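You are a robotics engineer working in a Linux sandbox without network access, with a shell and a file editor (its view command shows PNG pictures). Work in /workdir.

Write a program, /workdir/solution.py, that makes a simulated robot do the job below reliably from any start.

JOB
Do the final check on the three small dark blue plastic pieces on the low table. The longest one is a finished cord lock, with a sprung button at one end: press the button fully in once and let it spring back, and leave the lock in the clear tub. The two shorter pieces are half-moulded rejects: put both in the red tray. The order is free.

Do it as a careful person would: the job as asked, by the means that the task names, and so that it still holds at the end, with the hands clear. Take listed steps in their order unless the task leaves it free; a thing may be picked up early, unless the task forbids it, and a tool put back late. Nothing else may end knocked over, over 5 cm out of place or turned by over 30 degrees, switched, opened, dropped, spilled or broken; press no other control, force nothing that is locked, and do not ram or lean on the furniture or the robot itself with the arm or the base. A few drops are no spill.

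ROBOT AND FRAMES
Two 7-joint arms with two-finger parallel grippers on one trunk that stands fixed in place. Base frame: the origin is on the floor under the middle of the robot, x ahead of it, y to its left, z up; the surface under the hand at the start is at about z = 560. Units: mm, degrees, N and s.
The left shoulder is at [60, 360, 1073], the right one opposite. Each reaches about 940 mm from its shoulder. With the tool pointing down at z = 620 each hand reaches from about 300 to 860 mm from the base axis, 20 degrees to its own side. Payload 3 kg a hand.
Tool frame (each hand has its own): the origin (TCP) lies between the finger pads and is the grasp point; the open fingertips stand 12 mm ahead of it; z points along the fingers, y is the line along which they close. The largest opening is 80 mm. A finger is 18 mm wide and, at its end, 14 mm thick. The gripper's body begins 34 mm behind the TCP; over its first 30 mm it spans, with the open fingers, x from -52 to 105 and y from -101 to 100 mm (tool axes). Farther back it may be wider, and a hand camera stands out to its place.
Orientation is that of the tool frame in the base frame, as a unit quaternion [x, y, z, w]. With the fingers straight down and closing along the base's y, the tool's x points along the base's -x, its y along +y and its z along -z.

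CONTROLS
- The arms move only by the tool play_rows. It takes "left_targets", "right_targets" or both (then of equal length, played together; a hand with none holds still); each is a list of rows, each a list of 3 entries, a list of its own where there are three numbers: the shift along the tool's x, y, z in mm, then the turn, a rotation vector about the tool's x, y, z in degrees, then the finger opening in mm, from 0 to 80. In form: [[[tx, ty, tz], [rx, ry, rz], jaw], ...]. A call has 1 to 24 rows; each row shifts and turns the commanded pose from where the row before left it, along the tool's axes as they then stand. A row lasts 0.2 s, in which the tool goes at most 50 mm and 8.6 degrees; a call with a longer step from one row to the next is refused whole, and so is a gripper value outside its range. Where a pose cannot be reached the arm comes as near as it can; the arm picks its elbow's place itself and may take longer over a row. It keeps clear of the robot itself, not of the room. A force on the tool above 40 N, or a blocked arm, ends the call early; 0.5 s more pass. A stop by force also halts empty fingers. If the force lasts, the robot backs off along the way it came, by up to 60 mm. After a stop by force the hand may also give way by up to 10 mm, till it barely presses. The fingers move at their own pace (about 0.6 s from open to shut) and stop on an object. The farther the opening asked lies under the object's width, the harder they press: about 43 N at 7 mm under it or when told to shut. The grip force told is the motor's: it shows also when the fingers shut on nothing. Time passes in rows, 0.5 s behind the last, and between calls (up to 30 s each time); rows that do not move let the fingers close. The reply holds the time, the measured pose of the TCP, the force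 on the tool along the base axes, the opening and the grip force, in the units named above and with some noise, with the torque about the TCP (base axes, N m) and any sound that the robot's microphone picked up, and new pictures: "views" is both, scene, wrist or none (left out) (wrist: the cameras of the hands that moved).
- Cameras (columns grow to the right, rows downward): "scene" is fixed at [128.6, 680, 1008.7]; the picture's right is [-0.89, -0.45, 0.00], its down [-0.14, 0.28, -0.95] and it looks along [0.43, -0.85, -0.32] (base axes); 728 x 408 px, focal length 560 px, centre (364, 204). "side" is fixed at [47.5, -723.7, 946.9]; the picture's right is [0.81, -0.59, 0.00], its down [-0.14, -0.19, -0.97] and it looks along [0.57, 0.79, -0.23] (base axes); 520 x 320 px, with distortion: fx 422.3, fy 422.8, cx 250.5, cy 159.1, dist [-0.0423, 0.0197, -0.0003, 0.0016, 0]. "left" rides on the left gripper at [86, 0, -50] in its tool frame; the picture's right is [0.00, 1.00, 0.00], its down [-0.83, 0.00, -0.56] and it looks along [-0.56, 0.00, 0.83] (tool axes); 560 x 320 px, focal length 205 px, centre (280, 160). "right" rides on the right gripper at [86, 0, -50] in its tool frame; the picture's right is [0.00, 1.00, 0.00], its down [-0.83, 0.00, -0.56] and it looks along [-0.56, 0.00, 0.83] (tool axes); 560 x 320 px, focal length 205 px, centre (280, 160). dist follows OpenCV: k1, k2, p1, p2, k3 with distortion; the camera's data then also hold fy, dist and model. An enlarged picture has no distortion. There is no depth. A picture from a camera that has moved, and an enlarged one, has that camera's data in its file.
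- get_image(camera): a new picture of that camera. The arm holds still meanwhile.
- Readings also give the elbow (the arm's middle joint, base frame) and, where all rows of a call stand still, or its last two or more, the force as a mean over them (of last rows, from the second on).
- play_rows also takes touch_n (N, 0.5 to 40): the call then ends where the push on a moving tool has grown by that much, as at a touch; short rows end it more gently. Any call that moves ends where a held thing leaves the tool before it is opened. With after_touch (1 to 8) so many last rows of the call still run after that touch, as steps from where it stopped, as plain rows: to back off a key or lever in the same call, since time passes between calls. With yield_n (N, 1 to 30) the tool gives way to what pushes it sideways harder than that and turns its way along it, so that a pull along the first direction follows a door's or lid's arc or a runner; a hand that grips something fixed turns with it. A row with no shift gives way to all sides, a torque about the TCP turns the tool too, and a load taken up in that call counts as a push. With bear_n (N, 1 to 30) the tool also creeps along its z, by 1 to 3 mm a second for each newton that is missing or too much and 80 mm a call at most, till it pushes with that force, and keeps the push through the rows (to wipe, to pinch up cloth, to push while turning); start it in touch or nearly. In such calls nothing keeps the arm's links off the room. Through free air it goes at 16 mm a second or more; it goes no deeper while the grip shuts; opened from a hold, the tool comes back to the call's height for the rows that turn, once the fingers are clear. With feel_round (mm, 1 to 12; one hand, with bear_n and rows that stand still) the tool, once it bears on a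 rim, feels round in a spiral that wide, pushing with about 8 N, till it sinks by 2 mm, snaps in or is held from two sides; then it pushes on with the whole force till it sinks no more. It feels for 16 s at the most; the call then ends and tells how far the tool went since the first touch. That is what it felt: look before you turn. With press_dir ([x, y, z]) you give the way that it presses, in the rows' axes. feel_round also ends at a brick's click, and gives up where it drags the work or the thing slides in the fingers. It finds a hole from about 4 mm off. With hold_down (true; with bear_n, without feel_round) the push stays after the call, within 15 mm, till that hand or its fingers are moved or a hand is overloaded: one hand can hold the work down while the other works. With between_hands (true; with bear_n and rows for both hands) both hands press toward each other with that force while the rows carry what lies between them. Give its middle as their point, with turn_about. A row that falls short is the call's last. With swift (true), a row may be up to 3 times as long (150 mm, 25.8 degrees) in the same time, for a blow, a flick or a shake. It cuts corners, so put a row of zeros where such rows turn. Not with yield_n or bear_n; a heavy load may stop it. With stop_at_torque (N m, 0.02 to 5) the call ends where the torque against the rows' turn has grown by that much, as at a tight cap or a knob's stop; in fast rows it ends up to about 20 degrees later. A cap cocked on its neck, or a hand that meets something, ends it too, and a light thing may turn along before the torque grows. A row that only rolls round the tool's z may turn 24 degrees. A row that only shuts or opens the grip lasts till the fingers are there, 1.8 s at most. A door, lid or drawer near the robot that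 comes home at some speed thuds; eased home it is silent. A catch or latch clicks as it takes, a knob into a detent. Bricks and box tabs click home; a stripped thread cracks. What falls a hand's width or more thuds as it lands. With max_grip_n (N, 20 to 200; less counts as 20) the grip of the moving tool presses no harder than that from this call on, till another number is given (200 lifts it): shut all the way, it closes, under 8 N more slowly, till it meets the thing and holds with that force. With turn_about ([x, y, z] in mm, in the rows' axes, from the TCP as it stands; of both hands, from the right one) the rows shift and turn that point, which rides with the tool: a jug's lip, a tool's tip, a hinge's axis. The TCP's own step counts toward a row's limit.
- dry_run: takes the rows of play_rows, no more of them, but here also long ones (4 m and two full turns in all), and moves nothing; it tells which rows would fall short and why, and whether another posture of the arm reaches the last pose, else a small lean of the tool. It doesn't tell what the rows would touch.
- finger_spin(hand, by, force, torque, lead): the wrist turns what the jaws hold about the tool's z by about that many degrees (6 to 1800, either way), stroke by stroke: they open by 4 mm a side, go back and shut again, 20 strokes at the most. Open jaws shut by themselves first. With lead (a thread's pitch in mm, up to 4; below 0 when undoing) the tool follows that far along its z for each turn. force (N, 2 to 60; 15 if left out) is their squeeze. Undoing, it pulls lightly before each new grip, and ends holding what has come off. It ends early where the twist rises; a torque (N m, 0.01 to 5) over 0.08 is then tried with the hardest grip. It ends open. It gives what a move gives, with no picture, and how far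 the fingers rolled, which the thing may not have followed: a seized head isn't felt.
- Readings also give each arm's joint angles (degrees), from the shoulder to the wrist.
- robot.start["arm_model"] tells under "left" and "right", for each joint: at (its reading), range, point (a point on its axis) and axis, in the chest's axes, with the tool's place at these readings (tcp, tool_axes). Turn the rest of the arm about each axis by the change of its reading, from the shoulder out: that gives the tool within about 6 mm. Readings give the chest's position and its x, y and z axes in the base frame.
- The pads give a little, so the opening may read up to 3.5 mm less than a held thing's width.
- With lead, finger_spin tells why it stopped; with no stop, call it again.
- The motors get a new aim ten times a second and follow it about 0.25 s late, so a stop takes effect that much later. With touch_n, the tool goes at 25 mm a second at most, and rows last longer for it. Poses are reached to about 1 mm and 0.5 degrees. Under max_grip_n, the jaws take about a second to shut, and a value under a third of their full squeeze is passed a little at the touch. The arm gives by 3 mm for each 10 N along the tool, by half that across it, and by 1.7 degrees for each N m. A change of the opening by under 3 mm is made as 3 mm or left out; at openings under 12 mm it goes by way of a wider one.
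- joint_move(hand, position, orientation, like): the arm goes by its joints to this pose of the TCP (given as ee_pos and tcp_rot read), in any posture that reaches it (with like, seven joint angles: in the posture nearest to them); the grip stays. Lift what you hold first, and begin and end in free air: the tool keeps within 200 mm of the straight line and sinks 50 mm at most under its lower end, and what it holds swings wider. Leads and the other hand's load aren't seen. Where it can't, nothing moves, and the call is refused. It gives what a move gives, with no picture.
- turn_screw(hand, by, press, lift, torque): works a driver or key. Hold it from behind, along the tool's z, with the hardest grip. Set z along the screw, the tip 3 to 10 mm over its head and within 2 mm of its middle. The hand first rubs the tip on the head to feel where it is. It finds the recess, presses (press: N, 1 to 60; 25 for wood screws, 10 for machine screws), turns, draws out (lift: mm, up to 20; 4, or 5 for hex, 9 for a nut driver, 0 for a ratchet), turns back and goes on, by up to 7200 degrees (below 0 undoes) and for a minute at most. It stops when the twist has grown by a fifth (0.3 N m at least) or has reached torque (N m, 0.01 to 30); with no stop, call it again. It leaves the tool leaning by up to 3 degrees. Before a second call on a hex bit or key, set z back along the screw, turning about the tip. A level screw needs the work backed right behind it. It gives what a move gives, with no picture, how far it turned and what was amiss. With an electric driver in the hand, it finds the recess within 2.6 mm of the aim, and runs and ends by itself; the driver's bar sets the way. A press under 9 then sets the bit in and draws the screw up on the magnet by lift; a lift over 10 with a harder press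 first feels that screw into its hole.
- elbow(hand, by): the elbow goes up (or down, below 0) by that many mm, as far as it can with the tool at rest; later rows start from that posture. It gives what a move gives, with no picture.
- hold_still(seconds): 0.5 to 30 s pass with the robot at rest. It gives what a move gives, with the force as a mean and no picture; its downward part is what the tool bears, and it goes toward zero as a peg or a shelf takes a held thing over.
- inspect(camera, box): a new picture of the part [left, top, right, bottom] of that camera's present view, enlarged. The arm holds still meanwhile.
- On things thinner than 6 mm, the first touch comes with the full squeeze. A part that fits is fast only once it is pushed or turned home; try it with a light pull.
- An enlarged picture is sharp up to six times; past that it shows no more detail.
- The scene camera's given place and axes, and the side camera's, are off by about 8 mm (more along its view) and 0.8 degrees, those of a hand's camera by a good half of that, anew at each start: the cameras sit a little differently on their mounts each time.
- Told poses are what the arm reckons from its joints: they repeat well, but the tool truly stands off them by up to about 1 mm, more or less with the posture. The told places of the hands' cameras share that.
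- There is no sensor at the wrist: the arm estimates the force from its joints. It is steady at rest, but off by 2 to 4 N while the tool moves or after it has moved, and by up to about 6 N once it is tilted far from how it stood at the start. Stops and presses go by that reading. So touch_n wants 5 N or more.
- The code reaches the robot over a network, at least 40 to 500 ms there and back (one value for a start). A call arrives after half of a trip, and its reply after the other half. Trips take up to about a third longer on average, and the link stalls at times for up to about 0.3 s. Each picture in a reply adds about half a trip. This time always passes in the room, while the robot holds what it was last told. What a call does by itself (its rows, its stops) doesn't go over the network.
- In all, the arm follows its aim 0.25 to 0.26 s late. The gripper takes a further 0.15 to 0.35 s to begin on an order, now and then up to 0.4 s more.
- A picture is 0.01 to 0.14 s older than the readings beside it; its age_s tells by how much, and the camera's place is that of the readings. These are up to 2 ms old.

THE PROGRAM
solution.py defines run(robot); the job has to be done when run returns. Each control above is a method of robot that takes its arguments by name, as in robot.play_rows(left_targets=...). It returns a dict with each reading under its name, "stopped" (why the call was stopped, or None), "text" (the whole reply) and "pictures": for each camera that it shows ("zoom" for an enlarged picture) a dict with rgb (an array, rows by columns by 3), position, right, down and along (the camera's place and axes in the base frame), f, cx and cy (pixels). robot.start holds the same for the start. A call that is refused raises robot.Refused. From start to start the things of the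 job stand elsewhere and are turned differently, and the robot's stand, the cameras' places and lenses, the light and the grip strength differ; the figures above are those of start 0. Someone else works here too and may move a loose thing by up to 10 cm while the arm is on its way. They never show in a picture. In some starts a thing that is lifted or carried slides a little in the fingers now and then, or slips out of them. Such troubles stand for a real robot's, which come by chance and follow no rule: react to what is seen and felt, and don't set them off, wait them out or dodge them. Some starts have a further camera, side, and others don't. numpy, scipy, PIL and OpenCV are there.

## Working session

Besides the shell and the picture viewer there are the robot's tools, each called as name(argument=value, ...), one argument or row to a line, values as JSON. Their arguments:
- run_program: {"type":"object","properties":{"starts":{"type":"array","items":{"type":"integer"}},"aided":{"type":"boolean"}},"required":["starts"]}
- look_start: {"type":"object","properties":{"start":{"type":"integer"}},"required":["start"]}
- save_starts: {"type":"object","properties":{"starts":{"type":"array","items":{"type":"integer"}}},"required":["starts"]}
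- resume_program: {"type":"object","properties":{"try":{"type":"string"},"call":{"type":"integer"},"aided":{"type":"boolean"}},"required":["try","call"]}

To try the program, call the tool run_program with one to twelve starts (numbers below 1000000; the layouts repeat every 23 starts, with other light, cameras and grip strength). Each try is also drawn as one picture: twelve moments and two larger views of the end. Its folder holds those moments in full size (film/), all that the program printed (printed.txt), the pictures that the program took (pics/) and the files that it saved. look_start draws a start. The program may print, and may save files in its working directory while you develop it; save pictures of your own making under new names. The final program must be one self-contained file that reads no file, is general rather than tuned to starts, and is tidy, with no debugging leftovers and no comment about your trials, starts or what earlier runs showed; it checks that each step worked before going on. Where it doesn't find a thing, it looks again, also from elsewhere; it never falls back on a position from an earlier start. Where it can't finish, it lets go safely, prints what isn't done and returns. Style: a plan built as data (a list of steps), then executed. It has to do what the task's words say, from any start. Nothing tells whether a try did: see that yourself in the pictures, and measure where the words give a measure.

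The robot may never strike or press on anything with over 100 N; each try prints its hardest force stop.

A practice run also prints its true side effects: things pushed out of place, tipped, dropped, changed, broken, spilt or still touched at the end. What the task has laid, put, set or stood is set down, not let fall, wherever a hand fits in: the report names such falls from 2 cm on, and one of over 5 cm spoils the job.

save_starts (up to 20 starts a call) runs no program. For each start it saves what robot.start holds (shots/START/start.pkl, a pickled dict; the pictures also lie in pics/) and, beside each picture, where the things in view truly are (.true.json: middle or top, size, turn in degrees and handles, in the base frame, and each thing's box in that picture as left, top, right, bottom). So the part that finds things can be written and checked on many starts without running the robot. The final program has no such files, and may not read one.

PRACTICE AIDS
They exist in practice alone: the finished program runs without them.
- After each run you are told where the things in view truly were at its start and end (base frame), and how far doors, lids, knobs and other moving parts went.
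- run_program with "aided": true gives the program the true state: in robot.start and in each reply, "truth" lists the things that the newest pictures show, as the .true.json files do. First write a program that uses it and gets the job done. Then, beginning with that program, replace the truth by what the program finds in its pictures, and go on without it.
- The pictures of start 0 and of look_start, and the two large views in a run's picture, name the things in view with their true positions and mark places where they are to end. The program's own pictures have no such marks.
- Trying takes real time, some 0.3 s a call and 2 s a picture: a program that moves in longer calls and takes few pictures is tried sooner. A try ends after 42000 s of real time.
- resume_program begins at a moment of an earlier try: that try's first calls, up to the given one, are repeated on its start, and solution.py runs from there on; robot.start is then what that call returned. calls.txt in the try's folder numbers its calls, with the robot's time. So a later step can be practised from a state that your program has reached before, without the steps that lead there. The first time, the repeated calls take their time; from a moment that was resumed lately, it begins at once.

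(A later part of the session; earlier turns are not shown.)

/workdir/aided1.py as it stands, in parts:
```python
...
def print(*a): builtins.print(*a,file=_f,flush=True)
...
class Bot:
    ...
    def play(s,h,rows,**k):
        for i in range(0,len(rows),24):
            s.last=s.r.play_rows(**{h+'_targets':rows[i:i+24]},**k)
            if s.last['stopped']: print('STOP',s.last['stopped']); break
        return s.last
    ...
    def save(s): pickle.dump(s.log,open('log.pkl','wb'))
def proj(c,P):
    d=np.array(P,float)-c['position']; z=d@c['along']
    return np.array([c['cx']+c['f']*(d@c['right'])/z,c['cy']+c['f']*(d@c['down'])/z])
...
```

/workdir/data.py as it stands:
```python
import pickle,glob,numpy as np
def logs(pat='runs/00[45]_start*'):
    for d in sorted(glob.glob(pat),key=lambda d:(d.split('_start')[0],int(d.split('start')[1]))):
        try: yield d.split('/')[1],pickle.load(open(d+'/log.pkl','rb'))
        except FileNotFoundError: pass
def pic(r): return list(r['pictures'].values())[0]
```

```bash
cd /workdir; cat > vis.py <<'E'
import cv2
import numpy as np
from scipy import ndimage
from scipy.optimize import least_squares
from scipy.spatial.transform import Rotation

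TABLE = 560.0
TUB_RADIUS, TUB_FOOT, TUB_HEIGHT = 70.0, 50.0, 62.0
TRAY_HALF, TRAY_HEIGHT = np.array([75.0, 52.5]), 35.0
WORK_LOW, WORK_HIGH = np.array([230.0, -450.0]), np.array([960.0, 450.0])

def unit(degrees):
    angle = np.radians(degrees)
    return np.stack([np.cos(angle), np.sin(angle)], -1)

def at_height(xy, z):
    xy = np.asarray(xy, float)[..., :2]
    return np.concatenate([xy, np.full(xy.shape[:-1] + (1,), float(z))], -1)

def box_corners(low, high):
    return np.array(np.meshgrid(*zip(low, high))).reshape(3, -1).T

def finger_boxes(gap):
    inner = gap / 2
    one = [((-9.5, inner, -3), (9.5, inner + 16, 12)), ((-10.5, inner, -20), (10.5, inner + 21, -3)),
           ((-11, inner, -34), (11, inner + 27, -20))]
    return one + [((a[0], -b[1], a[2]), (b[0], -a[1], b[2])) for a, b in one]

SPOKES = unit(np.arange(0, 360, 7.5))

class View:
    def __init__(self, picture, shift, tool):
        self.axes = np.array([picture[k] for k in ("right", "down", "along")], float)
        self.pos = np.array(picture["position"], float) + np.asarray(shift) @ self.axes
        self.f = float(picture["f"])
        self.mid = np.array([picture["cx"], picture["cy"]], float) - 0.5
        self.rgb = cv2.GaussianBlur(np.asarray(picture["rgb"], np.float32), (0, 0), 0.6)
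        r, g, b = self.rgb.transpose(2, 0, 1)
        self.blue, self.red = (b - r) / (b + r + 20), (r - g) / (r + g + 20)
        self.wood = ((g - b) / (g + b + 20) > 0.17) & (self.red < 0.25)
        self.free = self.not_hand(*tool)

    def not_hand(self, pos, rot, gap):
        hand = np.zeros(self.wood.shape, np.uint8)
        boxes = finger_boxes(gap) + [((-25, -101, -40), (20, 101, -34))]
        for low, high in boxes:
            corners = self.project(pos + rot.apply(box_corners(np.subtract(low, 2), np.add(high, 2))))
            cv2.fillConvexPoly(hand, cv2.convexHull(corners.round().astype(np.int32)), 1)
        return hand == 0

    def project(self, points):
        local = (np.asarray(points, float) - self.pos) @ self.axes.T
        return self.mid + self.f * local[..., :2] / np.maximum(local[..., 2:], 1.0)

    def on_plane(self, pixels, z):
        ray = (np.asarray(pixels, float) - self.mid) / self.f @ self.axes[:2] + self.axes[2]
        return (self.pos + ray * (z - self.pos[2]) / np.minimum(ray[..., 2:], -0.02))[..., :2]

    def sample(self, image, points):
        pixels = self.project(points).astype(np.float32)
        return cv2.remap(image.astype(np.float32), pixels[..., 0], pixels[..., 1], cv2.INTER_LINEAR)

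def in_work_area(xy):
    return bool(np.all((xy > WORK_LOW) & (xy < WORK_HIGH)))

def regions(mask, least):
    labels, _ = ndimage.label(mask)
    sizes = np.bincount(labels.ravel())
    return [ndimage.binary_fill_holes(labels == k) for k in np.nonzero(sizes >= least)[0] if k]

def pixels_of(mask):
    return np.argwhere(mask)[:, ::-1].astype(float)

def halo(mask, near, far):
    distance = cv2.distanceTransform((~mask).astype(np.uint8), cv2.DIST_L2, 3)
    return (distance > near) & (distance <= far)

def find_tub(view, table, around=None, span=130):
    low, high = (WORK_LOW, WORK_HIGH) if around is None else (around - span, around + span)
    step, pad = 1.5, 54
    xs, ys = (np.arange(a - pad * step, b + pad * step, step) for a, b in zip(low, high))
    grid = at_height(np.stack(np.meshgrid(xs, ys, indexing="ij"), -1), table + TUB_HEIGHT - 1.5)
    tint, seen = view.sample(view.blue, grid), view.sample(view.free, grid) > 0.99
    wood = view.sample(view.wood, grid)
    def moved(image, offset):
        i, j = (offset / step).round().astype(int) + pad
        return image[i:i + len(xs) - 2 * pad, j:j + len(ys) - 2 * pad]
    score, count, ground = 0.0, 0.0, 0.0
    for spoke in unit(np.arange(0, 360, 5)):
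        inner, rim, outer = (spoke * (TUB_RADIUS + d) for d in (-8, -1.5, 5))
        valid = moved(seen, inner) & moved(seen, outer)
        step_up, ridge = moved(tint, rim) - moved(tint, outer), moved(tint, rim) - moved(tint, inner)
        score = score + valid * np.clip(np.minimum(step_up / 0.2, 0.4 + ridge / 0.1), -0.5, 1)
        count = count + valid
    score = cv2.GaussianBlur((score / np.maximum(count, 48)).astype(np.float32), (0, 0), 0.7)
    i, j = np.unravel_index(score.argmax(), score.shape)
    other=score.copy(); other[max(i-12,0):i+12,max(j-12,0):j+12]=0
    return np.array([xs[i + pad], ys[j + pad]]), score[i, j], count[i,j]/72, other.max()

def rounded_rectangle(x, y, yaw, half, corner):
    local = np.sign(SPOKES + 1e-6) * (half - corner) + corner * SPOKES
    return local @ unit(np.array([yaw, yaw + 90])) + [x, y]

def tray_points(x, y, yaw, table, K=(0,10,9,3)):
    rim = rounded_rectangle(x, y, yaw, TRAY_HALF+K[0], K[1])
    foot = rounded_rectangle(x, y, yaw, TRAY_HALF - K[2], K[1])
    return np.vstack([at_height(rim, table + TRAY_HEIGHT), at_height(rim, table + TRAY_HEIGHT-K[3]), at_height(foot, table)])

def find_tray(view, table, K=(0,10,9,3)):
    found = []
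    inside = ndimage.binary_erosion(view.free, iterations=3)
    for mask in regions(ndimage.binary_opening((view.red > 0.21) & view.free), 300):
        middle = view.on_plane(pixels_of(mask).mean(0), table + TRAY_HEIGHT / 2)
        outline = pixels_of(mask & ~ndimage.binary_erosion(mask) & inside)[::2]
        if not in_work_area(middle) or len(outline) < 20:
            continue
        scale = np.linalg.norm(view.pos - at_height(middle, table)) / view.f
        def misfit(pose):
            reach = (view.project(tray_points(*pose, table, K)) @ SPOKES.T).max(0)
            return ((outline @ SPOKES.T - reach).max(1) + 0.5) * scale
        fit = min((least_squares(misfit, [*middle, yaw], loss="cauchy", f_scale=2, max_nfev=30) for yaw in (0, 45, 90, 135)), key=lambda s: s.cost)
        shape = cv2.convexHull(view.project(tray_points(*fit.x, table, K)).astype(np.float32))
        found.append((fit.x, np.mean(np.abs(fit.fun) < 2.5), (mask.sum()) / cv2.contourArea(shape), view.wood[halo(mask,2,6)&view.free].mean(), fit.fun))
    return found

def finger_marks(pictures):
    grey = cv2.GaussianBlur(np.max([p["rgb"][..., 0] for p in pictures], 0).astype(np.float32), (0, 0), 0.7)
    h, w = grey.shape
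    marks = []
    for half in (grey[:, :w // 2], grey[:, ::-1][:, :w // 2]):
        half = half[60:]
        level = (np.percentile(half, 2) + np.median(half)) / 2
        labels, n = ndimage.label(ndimage.binary_opening(half < level, iterations=2))
        pad = labels == 1 + np.argmax(np.bincount(labels.ravel())[1:])
        rows, cols = np.nonzero(pad)
        top = rows.min()
        inner = cols[rows < top + 70].max()
        fine = ndimage.binary_dilation(pad, iterations=3) & (half < level)
        top = np.median(fine[:, inner - 45:inner - 20].argmax(0)) - 0.5
        inner = np.sort((fine * np.arange(fine.shape[1])).max(1)[:int(top) + 70])[-10:].mean() + 0.5
        marks.append([inner, top + 60])
    marks[1][0] = w - 1 - marks[1][0]
    return np.array(marks)
E
cat > vdata.py <<'E'
from data import *
from vis import *
np.set_printoptions(linewidth=200,suppress=True,precision=2)
def tool(r,h): st=r['state']; return np.array(st[h+'_ee_pos']),Rotation.from_quat(st[h+'_tcp_rot']),st[h+'_finger_gap']
def shift(h,R,K=(2.85,-1.62,14.73)):
    mk=finger_marks([pic(r) for r in R]); out=[]
    for r in R:
        p,Q,g=tool(r,h); v=View(pic(r),(0,0,0),(p,Q,g))
        n=(mk-v.mid)/v.f
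        seen=np.append(n.mean(0),1)*(g+K[1])/(n[1,0]-n[0,0])
        out.append(v.axes@(p+Q.apply([K[0],0,K[2]])-v.pos)-seen)
    return np.mean(out,0)
def views(pat,tags):
    for name,L in logs(pat):
        for h in('left','right'):
            R=[r for t,c,b,r in L if t=='calz' and c==h]
            if not R: continue
            s=shift(h,R)
            for t,c,b,r in L:
                if c==h and t.split()[0] in tags: yield name,h,t,View(pic(r),s,tool(r,h)),{t['name']:t for t in r['truth']}
E
cat > t_tub.py <<'E'
from vdata import *
import collections,time
S=collections.defaultdict(list); last={}
for name,h,t,v,T in views('runs/005*',('survey1','survey2','over','after','after2','hover','end')):
    if 'empty clear tub' in T: last[name]=np.array(T['empty clear tub']['centre'][:2])
    c,s,n,o=find_tub(v,560.)
    e=c-last[name]; S[t[:12]].append([np.linalg.norm(e),s,n,o])
for k,a in S.items():
    a=np.array(a); g=a[:,0]<8
    print(k,'good',g.sum(),'of',len(a),*( ('err',a[g,0].mean().round(1),a[g,0].max().round(1),'score',np.sort(a[g,1])[:6],'second',a[g,3].max().round(2)) if g.any() else ()),'bad scores',np.sort(a[~g,1])[-3:])
E
time python3 t_tub.py
```

```text
survey1 good 23 of 24 err 4.3 6.8 score [0.2  0.21 0.23 0.24 0.25 0.26] second 0.19 bad scores [0.13]
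survey2 good 24 of 24 err 2.2 4.1 score [0.36 0.37 0.41 0.42 0.42 0.43] second 0.18 bad scores []
hover finish good 4 of 24 err 4.1 5.5 score [0.13 0.19 0.27 0.37] second 0.17 bad scores [0.18 0.18 0.18]
over empty c good 12 of 12 err 2.7 3.2 score [0.43 0.43 0.44 0.46 0.48 0.49] second 0.16 bad scores []
after empty  good 12 of 12 err 2.1 3.2 score [0.4  0.42 0.43 0.44 0.46 0.46] second 0.15 bad scores []
after2 empty good 12 of 12 err 1.5 2.9 score [0.41 0.47 0.49 0.51 0.52 0.52] second 0.15 bad scores []
hover half-m good 3 of 24 err 3.5 4.0 score [0.14 0.22 0.36] second 0.14 bad scores [0.14 0.15 0.15]
over red par good 8 of 24 err 4.5 6.7 score [0.18 0.19 0.28 0.33 0.39 0.42] second 0.14 bad scores [0.12 0.13 0.13]
after red pa good 9 of 24 err 3.1 6.0 score [0.27 0.29 0.34 0.38 0.39 0.4 ] second 0.16 bad scores [0.13 0.16 0.21]
after2 red p good 17 of 24 err 2.9 5.0 score [0.3  0.34 0.38 0.38 0.41 0.43] second 0.19 bad scores [0.17 0.26 0.28]
end good 11 of 12 err 3.6 5.8 score [0.28 0.3  0.32 0.32 0.34 0.39] second 0.11 bad scores [0.33]
real	0m20.616s
user	0m20.402s
sys	0m0.909s
```

```bash
cd /workdir; cat > t_tray.py <<'E'
from vdata import *
import collections,time
S=collections.defaultdict(list); last={}; keep=[]
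for name,h,t,v,T in views('runs/005*',('survey1','survey2','over','after','after2','hover','end')):
    if 'red parts tray' in T: last[name]=T['red parts tray']
    tr=last[name]
    for q,inl,area,wood,f in find_tray(v,560.):
        e=np.linalg.norm(q[:2]-tr['centre'][:2]); ey=(q[2]-tr['yaw']+90)%180-90
        S[t[:12]].append([e,abs(ey),inl,area,wood])
A=np.vstack(list(S.values()))
for k,a in S.items():
    a=np.array(a); g=(a[:,2]>0.6)&(a[:,3]>0.5)
    print(k,g.sum(),len(a),*(('mean',a[g].mean(0),'max',a[g,:2].max(0),'min',a[g,2:].min(0)) if g.any() else ()))
print(A[A[:,0]>8][np.argsort(-A[A[:,0]>8][:,3])][:15])
E
time python3 t_tray.py
```

```text
survey1 20 24 mean [3.36 1.48 0.8  0.97 0.97] max [8.78 3.89] min [0.63 0.62 0.63]
survey2 19 22 mean [3.12 1.26 0.84 1.02 0.97] max [5.74 3.37] min [0.64 0.61 0.85]
hover finish 4 23 mean [5.47 1.83 0.72 0.68 0.9 ] max [9.39 3.23] min [0.62 0.58 0.84]
after2 empty 6 10 mean [4.3  0.93 0.74 0.98 0.96] max [6.5  1.83] min [0.61 0.86 0.92]
hover half-m 2 17 mean [1.76 1.58 0.74 0.76 0.9 ] max [2.17 2.19] min [0.7  0.65 0.79]
over red par 23 24 mean [2.94 0.9  0.88 0.96 0.98] max [4.5 3.3] min [0.69 0.86 0.92]
after red pa 23 24 mean [2.64 0.75 0.89 1.01 1.  ] max [4.63 1.86] min [0.74 0.91 0.94]
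after2 red p 24 24 mean [3.22 1.07 0.86 1.08 1.  ] max [4.94 3.52] min [0.69 1.06 0.97]
end 11 12 mean [2.89 1.19 0.84 1.03 0.99] max [6.25 2.43] min [0.71 0.92 0.93]
over empty c 1 9 mean [1.97 0.46 0.7  0.93 0.75] max [1.97 0.46] min [0.7  0.93 0.75]
after empty  4 9 mean [3.39 2.06 0.68 0.86 0.91] max [5.49 3.14] min [0.6  0.72 0.81]
[[ 27.58  89.59   0.51   1.4    1.  ]
 [126.07  88.94   0.24   1.06   0.92]
 [  8.78   2.     0.64   1.03   0.96]
 [  9.     5.65   0.43   0.86   0.7 ]
 [ 39.91  89.73   0.34   0.79   0.84]
 [ 35.26  88.84   0.29   0.7    0.62]
 [ 31.    89.58   0.51   0.64   0.96]
 [ 19.72   6.     0.44   0.59   0.99]
 [  9.39   3.23   0.81   0.58   0.85]
 [  8.85   3.23   0.44   0.57   0.83]
 [ 27.17  83.29   0.55   0.51   0.96]
 [145.97  64.6    0.21   0.49   0.99]
 [ 30.46  84.25   0.43   0.48   0.73]
 [ 82.14  78.12   0.31   0.46   0.61]
 [ 31.33  87.22   0.98   0.37   1.  ]]
real	0m11.313s
user	0m11.391s
sys	0m0.108s
```

```bash
cd /workdir; cat > t_fit.py <<'E'
from vdata import *
from PIL import Image
V=list(views('runs/005*',('survey2','over','after','after2')))
# tub: best rim height and radial profile
for z in (616,618,620,622,624):
    prof=[]
    for name,h,t,v,T in V:
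        if 'tub' not in t or 'empty clear tub' not in T: continue
        c=np.array(T['empty clear tub']['centre'][:2]); rs=np.arange(56,78,1.)
        g=at_height(c+rs[:,None,None]*unit(np.arange(0,360,3))[None],z)
        ok=(v.sample(v.free,g)>0.99).all(0); prof.append(v.sample(v.blue,g)[:,ok].mean(1))
    print(z,np.mean(prof,0))
obs=[]; ims=[]
for name,h,t,v,T in V:
    if 'red parts tray' not in T or ('tub' in t): continue
    tr=T['red parts tray']
    for mask in regions(ndimage.binary_opening((v.red > 0.21) & v.free), 300):
        mid=v.on_plane(pixels_of(mask).mean(0),577)
        if np.linalg.norm(mid-tr['centre'][:2])>50: continue
        o=pixels_of(mask & ~ndimage.binary_erosion(mask) & ndimage.binary_erosion(v.free, iterations=3))[::4]
        obs.append((v,o,tr,np.linalg.norm(v.pos-at_height(mid,560))/v.f,mask))
def f(K):
    return np.concatenate([((o@SPOKES.T-(v.project(tray_points(*tr['centre'][:2],tr['yaw'],560,K))@SPOKES.T).max(0)).max(1)+0.5)*s for v,o,tr,s,m in obs])
s=least_squares(f,[0,10,9,3],loss='cauchy',f_scale=1.5); print(s.x,np.percentile(s.fun,[5,25,50,75,95]))
for v,o,tr,sc,m in obs[::8][:12]:
    a=v.rgb.astype(np.uint8).copy(); a[m&~ndimage.binary_erosion(m)]=(0,255,0); a[~v.free]//=2
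    cv2.polylines(a,[cv2.convexHull(v.project(tray_points(*tr['centre'][:2],tr['yaw'],560,s.x)).round().astype(np.int32))],True,(0,0,255)); ims.append(a[20:300,80:480])
Image.fromarray(np.vstack([np.hstack(ims[i:i+4]) for i in(0,4,8)])).save('v/a.png')
E
python3 t_fit.py
```

```text
616 [-0.21 -0.21 -0.2  -0.2  -0.2  -0.19 -0.19 -0.19 -0.18 -0.18 -0.17 -0.17 -0.16 -0.15 -0.14 -0.13 -0.14 -0.17 -0.21 -0.24 -0.26 -0.28]
618 [-0.21 -0.21 -0.2  -0.2  -0.2  -0.19 -0.19 -0.19 -0.18 -0.18 -0.18 -0.17 -0.17 -0.15 -0.13 -0.11 -0.1  -0.15 -0.21 -0.26 -0.29 -0.32]
620 [-0.21 -0.21 -0.2  -0.2  -0.2  -0.2  -0.19 -0.19 -0.19 -0.18 -0.18 -0.17 -0.16 -0.14 -0.1  -0.07 -0.08 -0.15 -0.25 -0.31 -0.35 -0.37]
622 [-0.21 -0.21 -0.2  -0.2  -0.2  -0.2  -0.2  -0.19 -0.19 -0.18 -0.17 -0.16 -0.14 -0.11 -0.08 -0.08 -0.11 -0.21 -0.32 -0.37 -0.38 -0.38]
624 [-0.21 -0.21 -0.21 -0.2  -0.2  -0.2  -0.19 -0.19 -0.18 -0.16 -0.15 -0.14 -0.12 -0.12 -0.11 -0.14 -0.2  -0.27 -0.34 -0.37 -0.38 -0.39]
[ 2.13 12.54  8.92  5.27] [-3.66 -1.32 -0.16  1.02  2.78]
```

View /workdir/v/a.png

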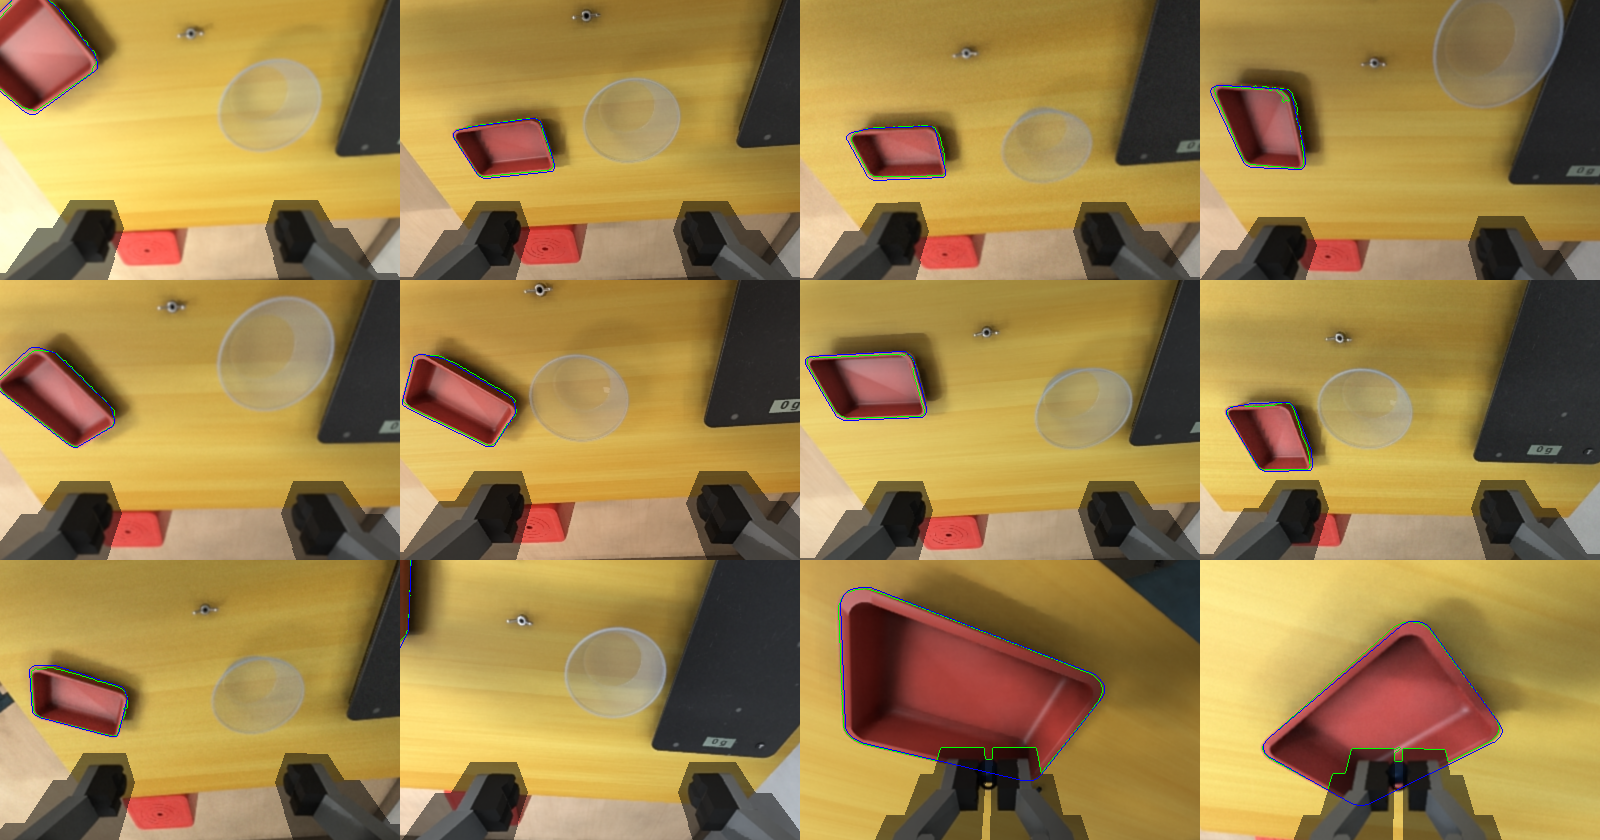

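```bash
cd /workdir; cat > main.py <<'E'
"""Final check of a cord lock and two half-moulded rejects.

The rejects go into the red tray. The lock is squeezed end to end once, which presses
its button home, and is then taken by its barrel and left in the clear tub. Everything
is found with the hand cameras, which are first calibrated on their own finger pads.

Units are mm and degrees. A pose is [x, y, z, yaw, lean]: at yaw 0 and lean 0 the fingers
point down and close along the base's y; a positive lean tips them toward the yaw's heading.
"""
from dataclasses import dataclass
from itertools import product

import cv2
import numpy as np
from scipy import ndimage
from scipy.optimize import least_squares
from scipy.spatial import cKDTree
from scipy.spatial.transform import Rotation


@dataclass(frozen=True)
class Step:
    title: str
    action: str
    args: tuple = ()
    needs: str = ""
    attempts: int = 6


PRESS = "press the cord lock's button and let it spring back"
LOCK_IN_TUB = "leave the cord lock in the tub"
REJECTS_IN_TRAY = "put the second reject in the tray"
PLAN = [
    Step("find the pieces, the tub and the tray", "find_all", attempts=1),
    Step("put the first reject in the tray", "put", ("reject", 1)),
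    Step(REJECTS_IN_TRAY, "put", ("reject", 2)),
    Step(PRESS, "press", attempts=4),
    Step(LOCK_IN_TUB, "put", ("lock", 1), needs=PRESS),
    Step("see both rejects lie in the tray", "recheck", ("reject", 2), needs=REJECTS_IN_TRAY, attempts=3),
    Step("see the cord lock lie in the tub", "recheck", ("lock", 1), needs=LOCK_IN_TUB, attempts=3),
]
HOME = {"lock": "tub", "reject": "tray"}

# The things of the job.
TABLE_HEIGHT = 560.0
WORK_LOW, WORK_HIGH = np.array([230.0, -450.0]), np.array([960.0, 450.0])
TUB_RIM, TUB_FOOT, TUB_HEIGHT = 71.0, 50.0, 62.0
TRAY_RIM, TRAY_FOOT, TRAY_INSIDE = np.array([[77.0, 54.5], [66.0, 43.5], [68.0, 45.5]])
TRAY_HEIGHT, FLOOR_THICKNESS, CLUTTER_HEIGHT = 35.0, 4.0, 30.0
LONGEST_REJECT, BUTTON_STROKE = 21.0, 5.0

# The robot. Places are those of the left hand; the right hand's are mirrored.
FINGERTIP, FINGER_HALF, PALM, PALM_EDGE = 12.0, 9.0, 34.0, 18.0
WRIST_BACK, WRIST_SIDE, ARM_SPAN = 207.0, 88.0, 708.0
PAD_MARK, PAD_BULGE = np.array([2.9, 0.0, 14.7]), 1.6
WIDE_OPEN, EMPTY_GAP, HOVER = 80.0, 3.0, 90.0
PARKED = (400, 480, 900)
CALIBRATION_PLACES = [(620, 100, 840), (400, 60, 860), (430, 60, 680), (400, 0, 720), (480, 140, 700)]
SURVEY_PLACES = [(400, 60, 860), (620, 100, 840), (380, 260, 780), (400, -120, 780),
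                 (720, 240, 780), (640, -80, 780), (520, 60, 760), (340, 80, 760)]


class Trouble(Exception):
    """A step did not work out as planned."""


# ---------------------------------------------------------------- geometry

def unit(degrees):
    angle = np.radians(degrees)
    return np.stack([np.cos(angle), np.sin(angle)], -1)


def heading(vector):
    return np.degrees(np.arctan2(vector[..., 1], vector[..., 0]))


def plane_axes(yaw):
    return unit(np.array([yaw, yaw + 90.0]))


def at_height(xy, z):
    xy = np.asarray(xy, float)[..., :2]
    return np.concatenate([xy, np.full(xy.shape[:-1] + (1,), float(z))], -1)


def with_height(pose, z):
    return np.array([pose[0], pose[1], z, pose[3], pose[4]])


def grid(*axes):
    return np.stack(np.meshgrid(*axes, indexing="ij"), -1).reshape(-1, len(axes)).astype(float)


def rotation(pose):
    return Rotation.from_euler("ZY", np.stack([pose[..., 3], 180 - pose[..., 4]], -1), degrees=True)


def tip_depth(lean):
    """How far the lowest edge of a fingertip lies under the TCP."""
    return unit(np.abs(lean)) @ [FINGERTIP, FINGER_HALF]


def finger_boxes(gap):
    """Both fingers as (low corner, high corner) boxes in the tool frame."""
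    sections = [(9.5, 16, -3, FINGERTIP), (10.5, 21, -20, -3), (11, 27, -PALM, -20)]
    return [((-half, side * gap / 2, back), (half, side * (gap / 2 + thick), front))
            for half, thick, back, front in sections for side in (-1, 1)]


def hand_points(gap):
    """Points on the fingers, under the gripper's body and under its camera, in the tool frame."""
    parts = [grid(*np.linspace(low, high, 3).T) for low, high in finger_boxes(gap)]
    parts.append(grid(np.linspace(-PALM_EDGE, PALM_EDGE, 7), np.linspace(-101, 101, 31), [-PALM]))
    parts.append(grid([-28, 28], np.linspace(-101, 101, 31), [-PALM - 8]))
    parts.append(grid(np.linspace(-52, 60, 17), np.linspace(-20, 20, 5), [-PALM - 11]))
    parts.append(grid(np.linspace(66, 105, 7), np.linspace(-20, 20, 5), [-PALM]))
    return np.vstack(parts)


SPOKES = unit(np.arange(0, 360, 7.5))


def rod_points(x, y, yaw, length, width, end_width, floor):
    """A lying round rod, bevelled and perhaps tapering."""
    along, across = at_height(plane_axes(yaw), 0)
    ring = SPOKES[::2] @ [across, [0, 0, 1]]
    parts = [ring * radius * scale + along * end * (length / 2 - radius * inset) + [0, 0, radius]
             for end, radius in ((-1, width / 2), (1, end_width / 2))
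             for scale, inset in ((1, 0.24), (0.76, 0))]
    return np.vstack(parts) + [x, y, floor]


def tray_points(x, y, yaw, table):
    def loop(half, z, corner=12.0):
        local = np.sign(SPOKES + 1e-6) * (half - corner) + corner * SPOKES
        return at_height(local @ plane_axes(yaw) + [x, y], table + z)
    return np.vstack([loop(TRAY_RIM, TRAY_HEIGHT), loop(TRAY_RIM, TRAY_HEIGHT - 5), loop(TRAY_FOOT, 0)])


def in_work_area(xy):
    return bool(np.all((xy > WORK_LOW) & (xy < WORK_HIGH)))


# ---------------------------------------------------------------- seeing

@dataclass(eq=False)
class Piece:
    xy: np.ndarray
    yaw: float
    length: float
    width: float
    floor: float

    @property
    def kind(self):
        return "lock" if self.length > LONGEST_REJECT else "reject"

    @property
    def middle(self):
        return at_height(self.xy, self.floor + self.width / 2)


class View:
    """A hand camera's picture with its geometry and colour maps."""

    def __init__(self, picture, arm):
        self.axes = np.array([picture[name] for name in ("right", "down", "along")], float)
        self.pos = np.array(picture["position"], float) + arm.camera_shift @ self.axes
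        self.f = float(picture["f"])
        self.mid = np.array([picture["cx"], picture["cy"]], float) - 0.5
        r, g, b = cv2.GaussianBlur(np.asarray(picture["rgb"], np.float32), (0, 0), 0.6).transpose(2, 0, 1)
        self.light = np.ascontiguousarray(r)
        self.blue = (b - r) / (b + r + 20)
        self.red = (r - g) / (r + g + 20) > 0.19
        self.wood = ((g - b) / (g + b + 20) > 0.15) & ~self.red
        self.free = np.ones(r.shape, bool)
        for low, high in finger_boxes(arm.gap) + [((-25, -101, -40), (PALM_EDGE, 101, -PALM))]:
            corners = grid(*zip(np.minimum(low, high) - 2, np.maximum(low, high) + 2))
            self.free &= ~self.silhouette(arm.position + arm.rotation.apply(corners))

    def project(self, points):
        local = (np.asarray(points, float) - self.pos) @ self.axes.T
        return self.mid + self.f * local[..., :2] / np.maximum(local[..., 2:], 1.0)

    def on_plane(self, pixels, z):
        ray = (np.asarray(pixels, float) - self.mid) / self.f @ self.axes[:2] + self.axes[2]
        return (self.pos + ray * (z - self.pos[2]) / np.minimum(ray[..., 2:], -0.02))[..., :2]

    def extent(self, points):
        """How far the points' picture reaches along each spoke."""
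        return (self.project(points) @ SPOKES.T).max(0)

    def silhouette(self, points):
        mask = np.zeros(self.light.shape, np.uint8)
        corners = self.project(points).clip(-2e4, 2e4).round().astype(np.int32)
        return cv2.fillConvexPoly(mask, cv2.convexHull(corners), 1) > 0

    def sample(self, image, points):
        pixels = self.project(points).astype(np.float32)
        return cv2.remap(image.astype(np.float32), pixels[..., 0], pixels[..., 1], cv2.INTER_LINEAR)


def regions(mask, least):
    labels, _ = ndimage.label(mask)
    sizes = np.bincount(labels.ravel())
    return [ndimage.binary_fill_holes(labels == k) for k in np.nonzero(sizes >= least)[0] if k]


def pixels_of(mask):
    return np.argwhere(mask)[:, ::-1].astype(float)


def halo(mask, near, far):
    distance = cv2.distanceTransform((~mask).astype(np.uint8), cv2.DIST_L2, 3)
    return (distance > near) & (distance <= far)


def find_pad_marks(views):
    """Inner column and tip row of both black pads, from pictures whose backgrounds differ."""
    light = np.max([view.light for view in views], 0)
    skip, width = light.shape[0] // 6, light.shape[1]
    marks = []
    for half in (light[skip:, :width // 2], light[skip:, ::-1][:, :width // 2]):
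        dark = half < (np.percentile(half, 2) + np.median(half)) / 2
        pad = max(regions(ndimage.binary_opening(dark, iterations=2), 1500), key=np.sum, default=None)
        if pad is None:
            return None
        pad = ndimage.binary_dilation(pad, iterations=3) & dark
        inner_edge = (pad * np.arange(pad.shape[1])).max(1)
        tip = np.argmax(pad.any(1))
        inner = np.sort(inner_edge[tip:tip + 70])[-10:].mean()
        if inner < 50:
            return None
        tip_edge = pad[:, int(inner) - 45:int(inner) - 20].argmax(0)
        if np.ptp(tip_edge) > 4 or np.median(tip_edge) > tip + 5:
            return None
        marks.append([inner + 0.5, np.median(tip_edge) + skip - 0.5])
    marks[1][0] = width - 1 - marks[1][0]
    return np.array(marks) if abs(marks[0][1] - marks[1][1]) < 12 else None


def find_tub(view, table):
    """The tub's middle, from the pale ring that its rim draws on the plane at the rim's height."""
    step, pad = 1.5, 54
    xs, ys = (np.arange(low - pad * step, high + pad * step, step) for low, high in zip(WORK_LOW, WORK_HIGH))
    plane = at_height(grid(xs, ys).reshape(len(xs), len(ys), 2), table + TUB_HEIGHT - 1)
    tint, seen = view.sample(view.blue, plane), view.sample(view.free, plane) > 0.99

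    def moved(image, offset):
        i, j = (offset / step).round().astype(int) + pad
        return image[i:i + len(xs) - 2 * pad, j:j + len(ys) - 2 * pad]

    total, count = 0.0, 0.0
    for spoke in SPOKES:
        inner, rim, outer = (spoke * (TUB_RIM + offset) for offset in (-7, -0.5, 6))
        valid = moved(seen, inner) & moved(seen, outer)
        edge, ridge = moved(tint, rim) - moved(tint, outer), moved(tint, rim) - moved(tint, inner)
        total = total + valid * np.clip(np.minimum(edge / 0.2, 0.4 + ridge / 0.1), -0.5, 1)
        count = count + valid
    score = ndimage.gaussian_filter(total / np.maximum(count, 0.75 * len(SPOKES)), 0.7)
    i, j = np.unravel_index(score.argmax(), score.shape)
    return np.array([xs[i + pad], ys[j + pad], 0.0]) if score[i, j] > 0.3 else None


def find_tray(view, table):
    """The tray's [x, y, yaw], from fitting its shape to a red outline on the table."""
    unhidden = ndimage.binary_erosion(view.free, iterations=3)
    for mask in regions(ndimage.binary_opening(view.red & view.free), 400):
        middle = view.on_plane(pixels_of(mask).mean(0), table + TRAY_HEIGHT / 2)
        outline = pixels_of(mask & ~ndimage.binary_erosion(mask) & unhidden)[::2]
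        if not in_work_area(middle) or len(outline) < 20 or view.wood[halo(mask, 2, 6) & view.free].mean() < 0.4:
            continue
        mm_per_pixel = np.linalg.norm(view.pos - at_height(middle, table)) / view.f

        def misfit(pose):
            return ((outline @ SPOKES.T - view.extent(tray_points(*pose, table))).max(1) + 0.5) * mm_per_pixel

        def overlap(pose):
            shape = view.silhouette(tray_points(*pose, table)) & view.free
            return (shape & mask).sum() / (shape | mask).sum()

        pose = max((least_squares(misfit, [*middle, yaw], loss="cauchy", f_scale=2, max_nfev=30).x
                    for yaw in (0, 45, 90, 135)), key=overlap)
        whole = cv2.contourArea(cv2.convexHull(view.project(tray_points(*pose, table)).astype(np.float32)))
        if overlap(pose) > 0.85 and mask.sum() > 0.65 * whole:
            return pose
    return None


def find_spots(view, scene):
    """Where small dark things lie on the table or in the containers."""
    around = cv2.morphologyEx(view.light, cv2.MORPH_CLOSE, np.ones((21, 21), np.uint8))
    spots = []
    for mask in regions((view.light < 0.6 * around) & (view.blue > -0.25) & view.free, 3):
        flat = view.on_plane(pixels_of(mask), scene.table + 5)
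        middle = flat.mean(0)
        if in_work_area(middle) and np.ptp(flat, axis=0).max() < 60:
            if scene.container_at(middle) or view.wood[halo(mask, 2, 6)].mean() > 0.4:
                spots.append((view.blue[mask].max(), middle))
    return [middle for _, middle in sorted(spots, key=lambda spot: -spot[0])]


def find_pieces(view, scene):
    """The dark blue pieces in an enlarged picture, each fitted as a lying rod."""
    dark = view.light < 0.5 * np.percentile(view.light, 70)
    unhidden = ndimage.binary_erosion(view.free, iterations=2)
    pieces = []
    for mask in regions(dark & (view.blue > -0.12), 25):
        if not unhidden[mask].all() or np.percentile(view.blue[mask], 75) < 0.12:
            continue
        pixels = pixels_of(mask)
        floor = scene.floor_at(view.on_plane(pixels.mean(0), scene.table + 7))
        flat = view.on_plane(pixels, floor + 5)
        spread, directions = np.linalg.eigh(np.cov(flat.T))
        length = np.sqrt(12 * spread[1])
        if not 7 < length < 50:
            continue
        seen = (pixels @ SPOKES.T).max(0) + 0.5
        mm_per_pixel = np.linalg.norm(view.pos - at_height(flat[0], floor)) / view.f
        fit = min((least_squares(lambda rod: (view.extent(rod_points(*rod, floor)) - seen) * mm_per_pixel,
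                                 [*flat.mean(0), heading(directions[:, 1]) + turn, np.clip(length, 11, 35), 8, 8],
                                 bounds=([-np.inf] * 3 + [10, 4, 4], [np.inf] * 3 + [40, 11, 11]), max_nfev=25)
                   for turn in (0, 60, 120)), key=lambda result: result.cost)
        if np.sqrt(np.mean(fit.fun ** 2)) < 1.2:
            pieces.append(Piece(fit.x[:2], fit.x[2], fit.x[3], max(fit.x[4:]), floor))
    return pieces


class Scene:
    """What is known of the table and of the things on it."""

    def __init__(self):
        self.table = TABLE_HEIGHT
        self.containers = {}
        self.pieces = []
        self.clutter = None

    def note_containers(self, view, aimed_at=()):
        """Take over what the picture shows; from a passing glance only what is new or has moved."""
        seen = []
        for name, find in (("tub", find_tub), ("tray", find_tray)):
            pose, known = find(view, self.table), self.containers.get(name)
            if pose is not None:
                seen.append(name)
                if known is None or name in aimed_at or np.linalg.norm(pose[:2] - known[:2]) > 15:
                    self.containers[name] = pose
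        return seen

    def note_piece(self, piece):
        self.pieces = [other for other in self.pieces if np.linalg.norm(other.xy - piece.xy) > 8] + [piece]

    def note_clutter(self, view, piece):
        """Whatever is neither wood nor the piece itself, close around the piece."""
        mask = ndimage.binary_opening(~view.wood & ~view.red & view.free)
        flat = view.on_plane(pixels_of(mask)[::3], self.table + 5)
        local = np.abs((flat - piece.xy) @ plane_axes(piece.yaw).T)
        near = flat[(local.max(1) < 90) & np.any(local > [piece.length / 2 + 5, piece.width / 2 + 5], 1)]
        self.clutter = cKDTree(near) if len(near) else None

    def in_tray_frame(self, xy):
        tray = self.containers["tray"]
        return np.abs((xy - tray[:2]) @ plane_axes(tray[2]).T)

    def container_at(self, xy):
        if "tub" in self.containers and np.linalg.norm(xy - self.containers["tub"][:2]) < TUB_FOOT + 4:
            return "tub"
        if "tray" in self.containers and np.all(self.in_tray_frame(xy) < TRAY_INSIDE + 2):
            return "tray"
        return None

    def floor_at(self, xy):
        return self.table + (FLOOR_THICKNESS if self.container_at(xy) else 0.0)

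    def at_home(self, kind):
        return [p for p in self.pieces if p.kind == kind and self.container_at(p.xy) == HOME[kind]]

    def loose(self, kind):
        return [p for p in self.pieces if p.kind == kind and self.container_at(p.xy) != HOME[kind]]

    def clearance(self, points, target=None, headroom=3.0):
        """The least sideways distance from the points to anything that stands as high as they are."""
        xy, height = points[:, :2], points[:, 2] - self.table - headroom
        room = [100.0]
        if "tub" in self.containers:
            low = height < TUB_HEIGHT
            radius = np.linalg.norm(xy[low] - self.containers["tub"][:2], axis=1)
            wall = np.interp(height[low], [0, TUB_HEIGHT], [TUB_FOOT, TUB_RIM - 4])
            room.extend(np.maximum(wall - radius, radius - TUB_RIM - 2))
        if "tray" in self.containers:
            local = self.in_tray_frame(xy[height < TRAY_HEIGHT])
            room.extend(np.maximum((TRAY_INSIDE - local).min(1), (local - TRAY_RIM).max(1)))
        for piece in self.pieces:
            if piece is not target:
                low = height < piece.floor + piece.width - self.table
                room.extend(np.maximum(np.linalg.norm(xy[low] - piece.xy, axis=1) - piece.length / 2, 2.5))
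        if self.clutter is not None:
            room.extend(np.maximum(self.clutter.query(xy[height < CLUTTER_HEIGHT])[0], 2.5))
        return min(room)


# ---------------------------------------------------------------- moving

class Arm:
    """One arm with its gripper and camera."""

    def __init__(self, robot, side):
        self.robot, self.side, self.readings = robot, side, robot.start
        self.sign = 1.0 if side == "left" else -1.0
        shoulder = robot.start["arm_model"][side]["point"][0]
        self.shoulder = robot.start["chest position"] + np.array(shoulder) @ np.array(robot.start["chest axes"])
        self.jaw = WIDE_OPEN
        self.camera_shift, self.calibrated = np.zeros(3), False
        self.load, self.picked_at = None, None

    @property
    def position(self):
        return np.array(self.readings[self.side + "_ee_pos"], float)

    @property
    def rotation(self):
        return Rotation.from_quat(self.readings[self.side + "_tcp_rot"])

    @property
    def gap(self):
        return float(self.readings[self.side + "_finger_gap"])

    @property
    def pose(self):
        _, closing, pointing = self.rotation.as_matrix().T
        yaw = self.wrap(heading(closing) - 90)
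        return np.array([*self.position, yaw, np.degrees(np.arctan2(pointing[:2] @ unit(yaw), -pointing[2]))])

    def wrap(self, yaw):
        """The same yaw, counted within the wrist's range."""
        middle = -75 * self.sign
        return (yaw - middle + 180) % 360 - 180 + middle

    def own_side(self, place):
        return np.array([place[0], place[1] * self.sign, place[2], 0.0, 0.0])

    def bearing(self, xy):
        return heading(xy[..., :2] - self.shoulder[:2])

    def distance(self, xy):
        return float(np.linalg.norm(xy[:2] - self.shoulder[:2]))

    def reaches(self, poses):
        pointing = rotation(poses).apply([0, 0, 1])
        wrist = poses[:, :3] - WRIST_BACK * pointing - self.shoulder
        axial = (wrist * pointing).sum(1)
        radial = np.linalg.norm(wrist - axial[:, None] * pointing, axis=1) - WRIST_SIDE
        twist = (self.bearing(poses) - poses[:, 3]) * self.sign
        return (np.hypot(axial, radial) < ARM_SPAN) & (twist > -95) & (twist < 190)

    def rows_through(self, poses):
        position, turn, rows = self.position, self.rotation, []
        for pose in poses:
            back = turn.inv()
            rows.append([back.apply(pose[:3] - position).tolist(),
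                         (back * rotation(pose)).as_rotvec(degrees=True).tolist(), float(self.jaw)])
            position, turn = pose[:3], rotation(pose)
        return rows

    def can_go(self, poses):
        rows = self.rows_through([pose for a, b in zip([self.pose, *poses], poses) for pose in ((a + b) / 2, b)])
        return "fall short" not in self.robot.dry_run(**{self.side + "_targets": rows})["text"]

    def play(self, rows, **options):
        for first in range(0, len(rows), 24):
            self.readings = self.robot.play_rows(**{self.side + "_targets": rows[first:first + 24]}, **options)
            if self.load is not None and self.gap < EMPTY_GAP:
                self.load = None
                raise Trouble("the piece slipped out of the fingers")
            if self.readings["stopped"]:
                return False
        return True

    def glide(self, pose, stride, **options):
        """Go straight to the pose, stride mm a row; False if the move was stopped."""
        start = self.pose
        turn = np.hypot(*(pose - start)[3:])
        count = int(max(np.linalg.norm((pose - start)[:3]) / stride, turn / 7.5)) + 1
        return self.play(self.rows_through(np.linspace(start, pose, count + 1)[1:]), **options)

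    def move(self, pose, stride=40):
        for _ in range(2):
            if not self.glide(pose, stride):
                self.set_jaw(self.jaw)
            if np.linalg.norm(self.position - pose[:3]) < 5 and np.abs(self.pose - pose)[3:].max() < 3:
                return
        raise Trouble(f"the {self.side} hand did not get to where it was sent")

    def lower(self, pose, beyond=0.0):
        """Sink gently to the pose and up to beyond mm deeper; True if the hand touched something."""
        if not self.glide(with_height(pose, pose[2] + 6), 5, touch_n=8):
            return True
        return not self.glide(with_height(pose, pose[2] - beyond), 1, touch_n=6)

    def set_jaw(self, jaw):
        self.jaw = jaw
        self.play([[[0, 0, 0], [0, 0, 0], float(jaw)]] * 2)

    def let_go(self):
        self.load = None
        self.set_jaw(min(self.gap + 12, WIDE_OPEN))

    def look(self):
        return View(self.robot.get_image(camera=self.side)["pictures"][self.side], self)

    def enlarge(self, view, pixel, times):
        size = np.array(view.light.shape[::-1])
        part = np.round(size / times)
        corner = np.clip(np.round(pixel - part / 2), 0, size - part)
        box = [int(value) for value in (*corner, *(corner + part))]
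        return View(self.robot.inspect(camera=self.side, box=box)["pictures"]["zoom"], self)

    def calibrate(self):
        """Find how the camera sits on its mount from where the open finger pads appear."""
        self.jaw, views, whole = WIDE_OPEN, [], None
        for place in CALIBRATION_PLACES:
            self.move(self.own_side(place))
            whole = whole or self.look()
            views.append(self.enlarge(whole, whole.mid * [1, 1.5], 2))
            marks = find_pad_marks(views) if len(views) >= 3 else None
            if marks is not None:
                view = views[-1]
                rays = (marks - view.mid) / view.f
                seen = np.append(rays.mean(0), 1) * (self.gap - PAD_BULGE) / (rays[1, 0] - rays[0, 0])
                shift = view.axes @ (self.position + self.rotation.apply(PAD_MARK) - view.pos) - seen
                if np.linalg.norm(shift) < 30:
                    self.camera_shift, self.calibrated = shift, True
                    return
        raise Trouble(f"the {self.side} camera did not show its finger pads")


# ---------------------------------------------------------------- the job

class Job:
    """The actions that the plan's steps name, and what they are made of."""

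    def __init__(self, robot):
        self.arms = [Arm(robot, "right"), Arm(robot, "left")]
        self.arm = None
        self.scene = Scene()

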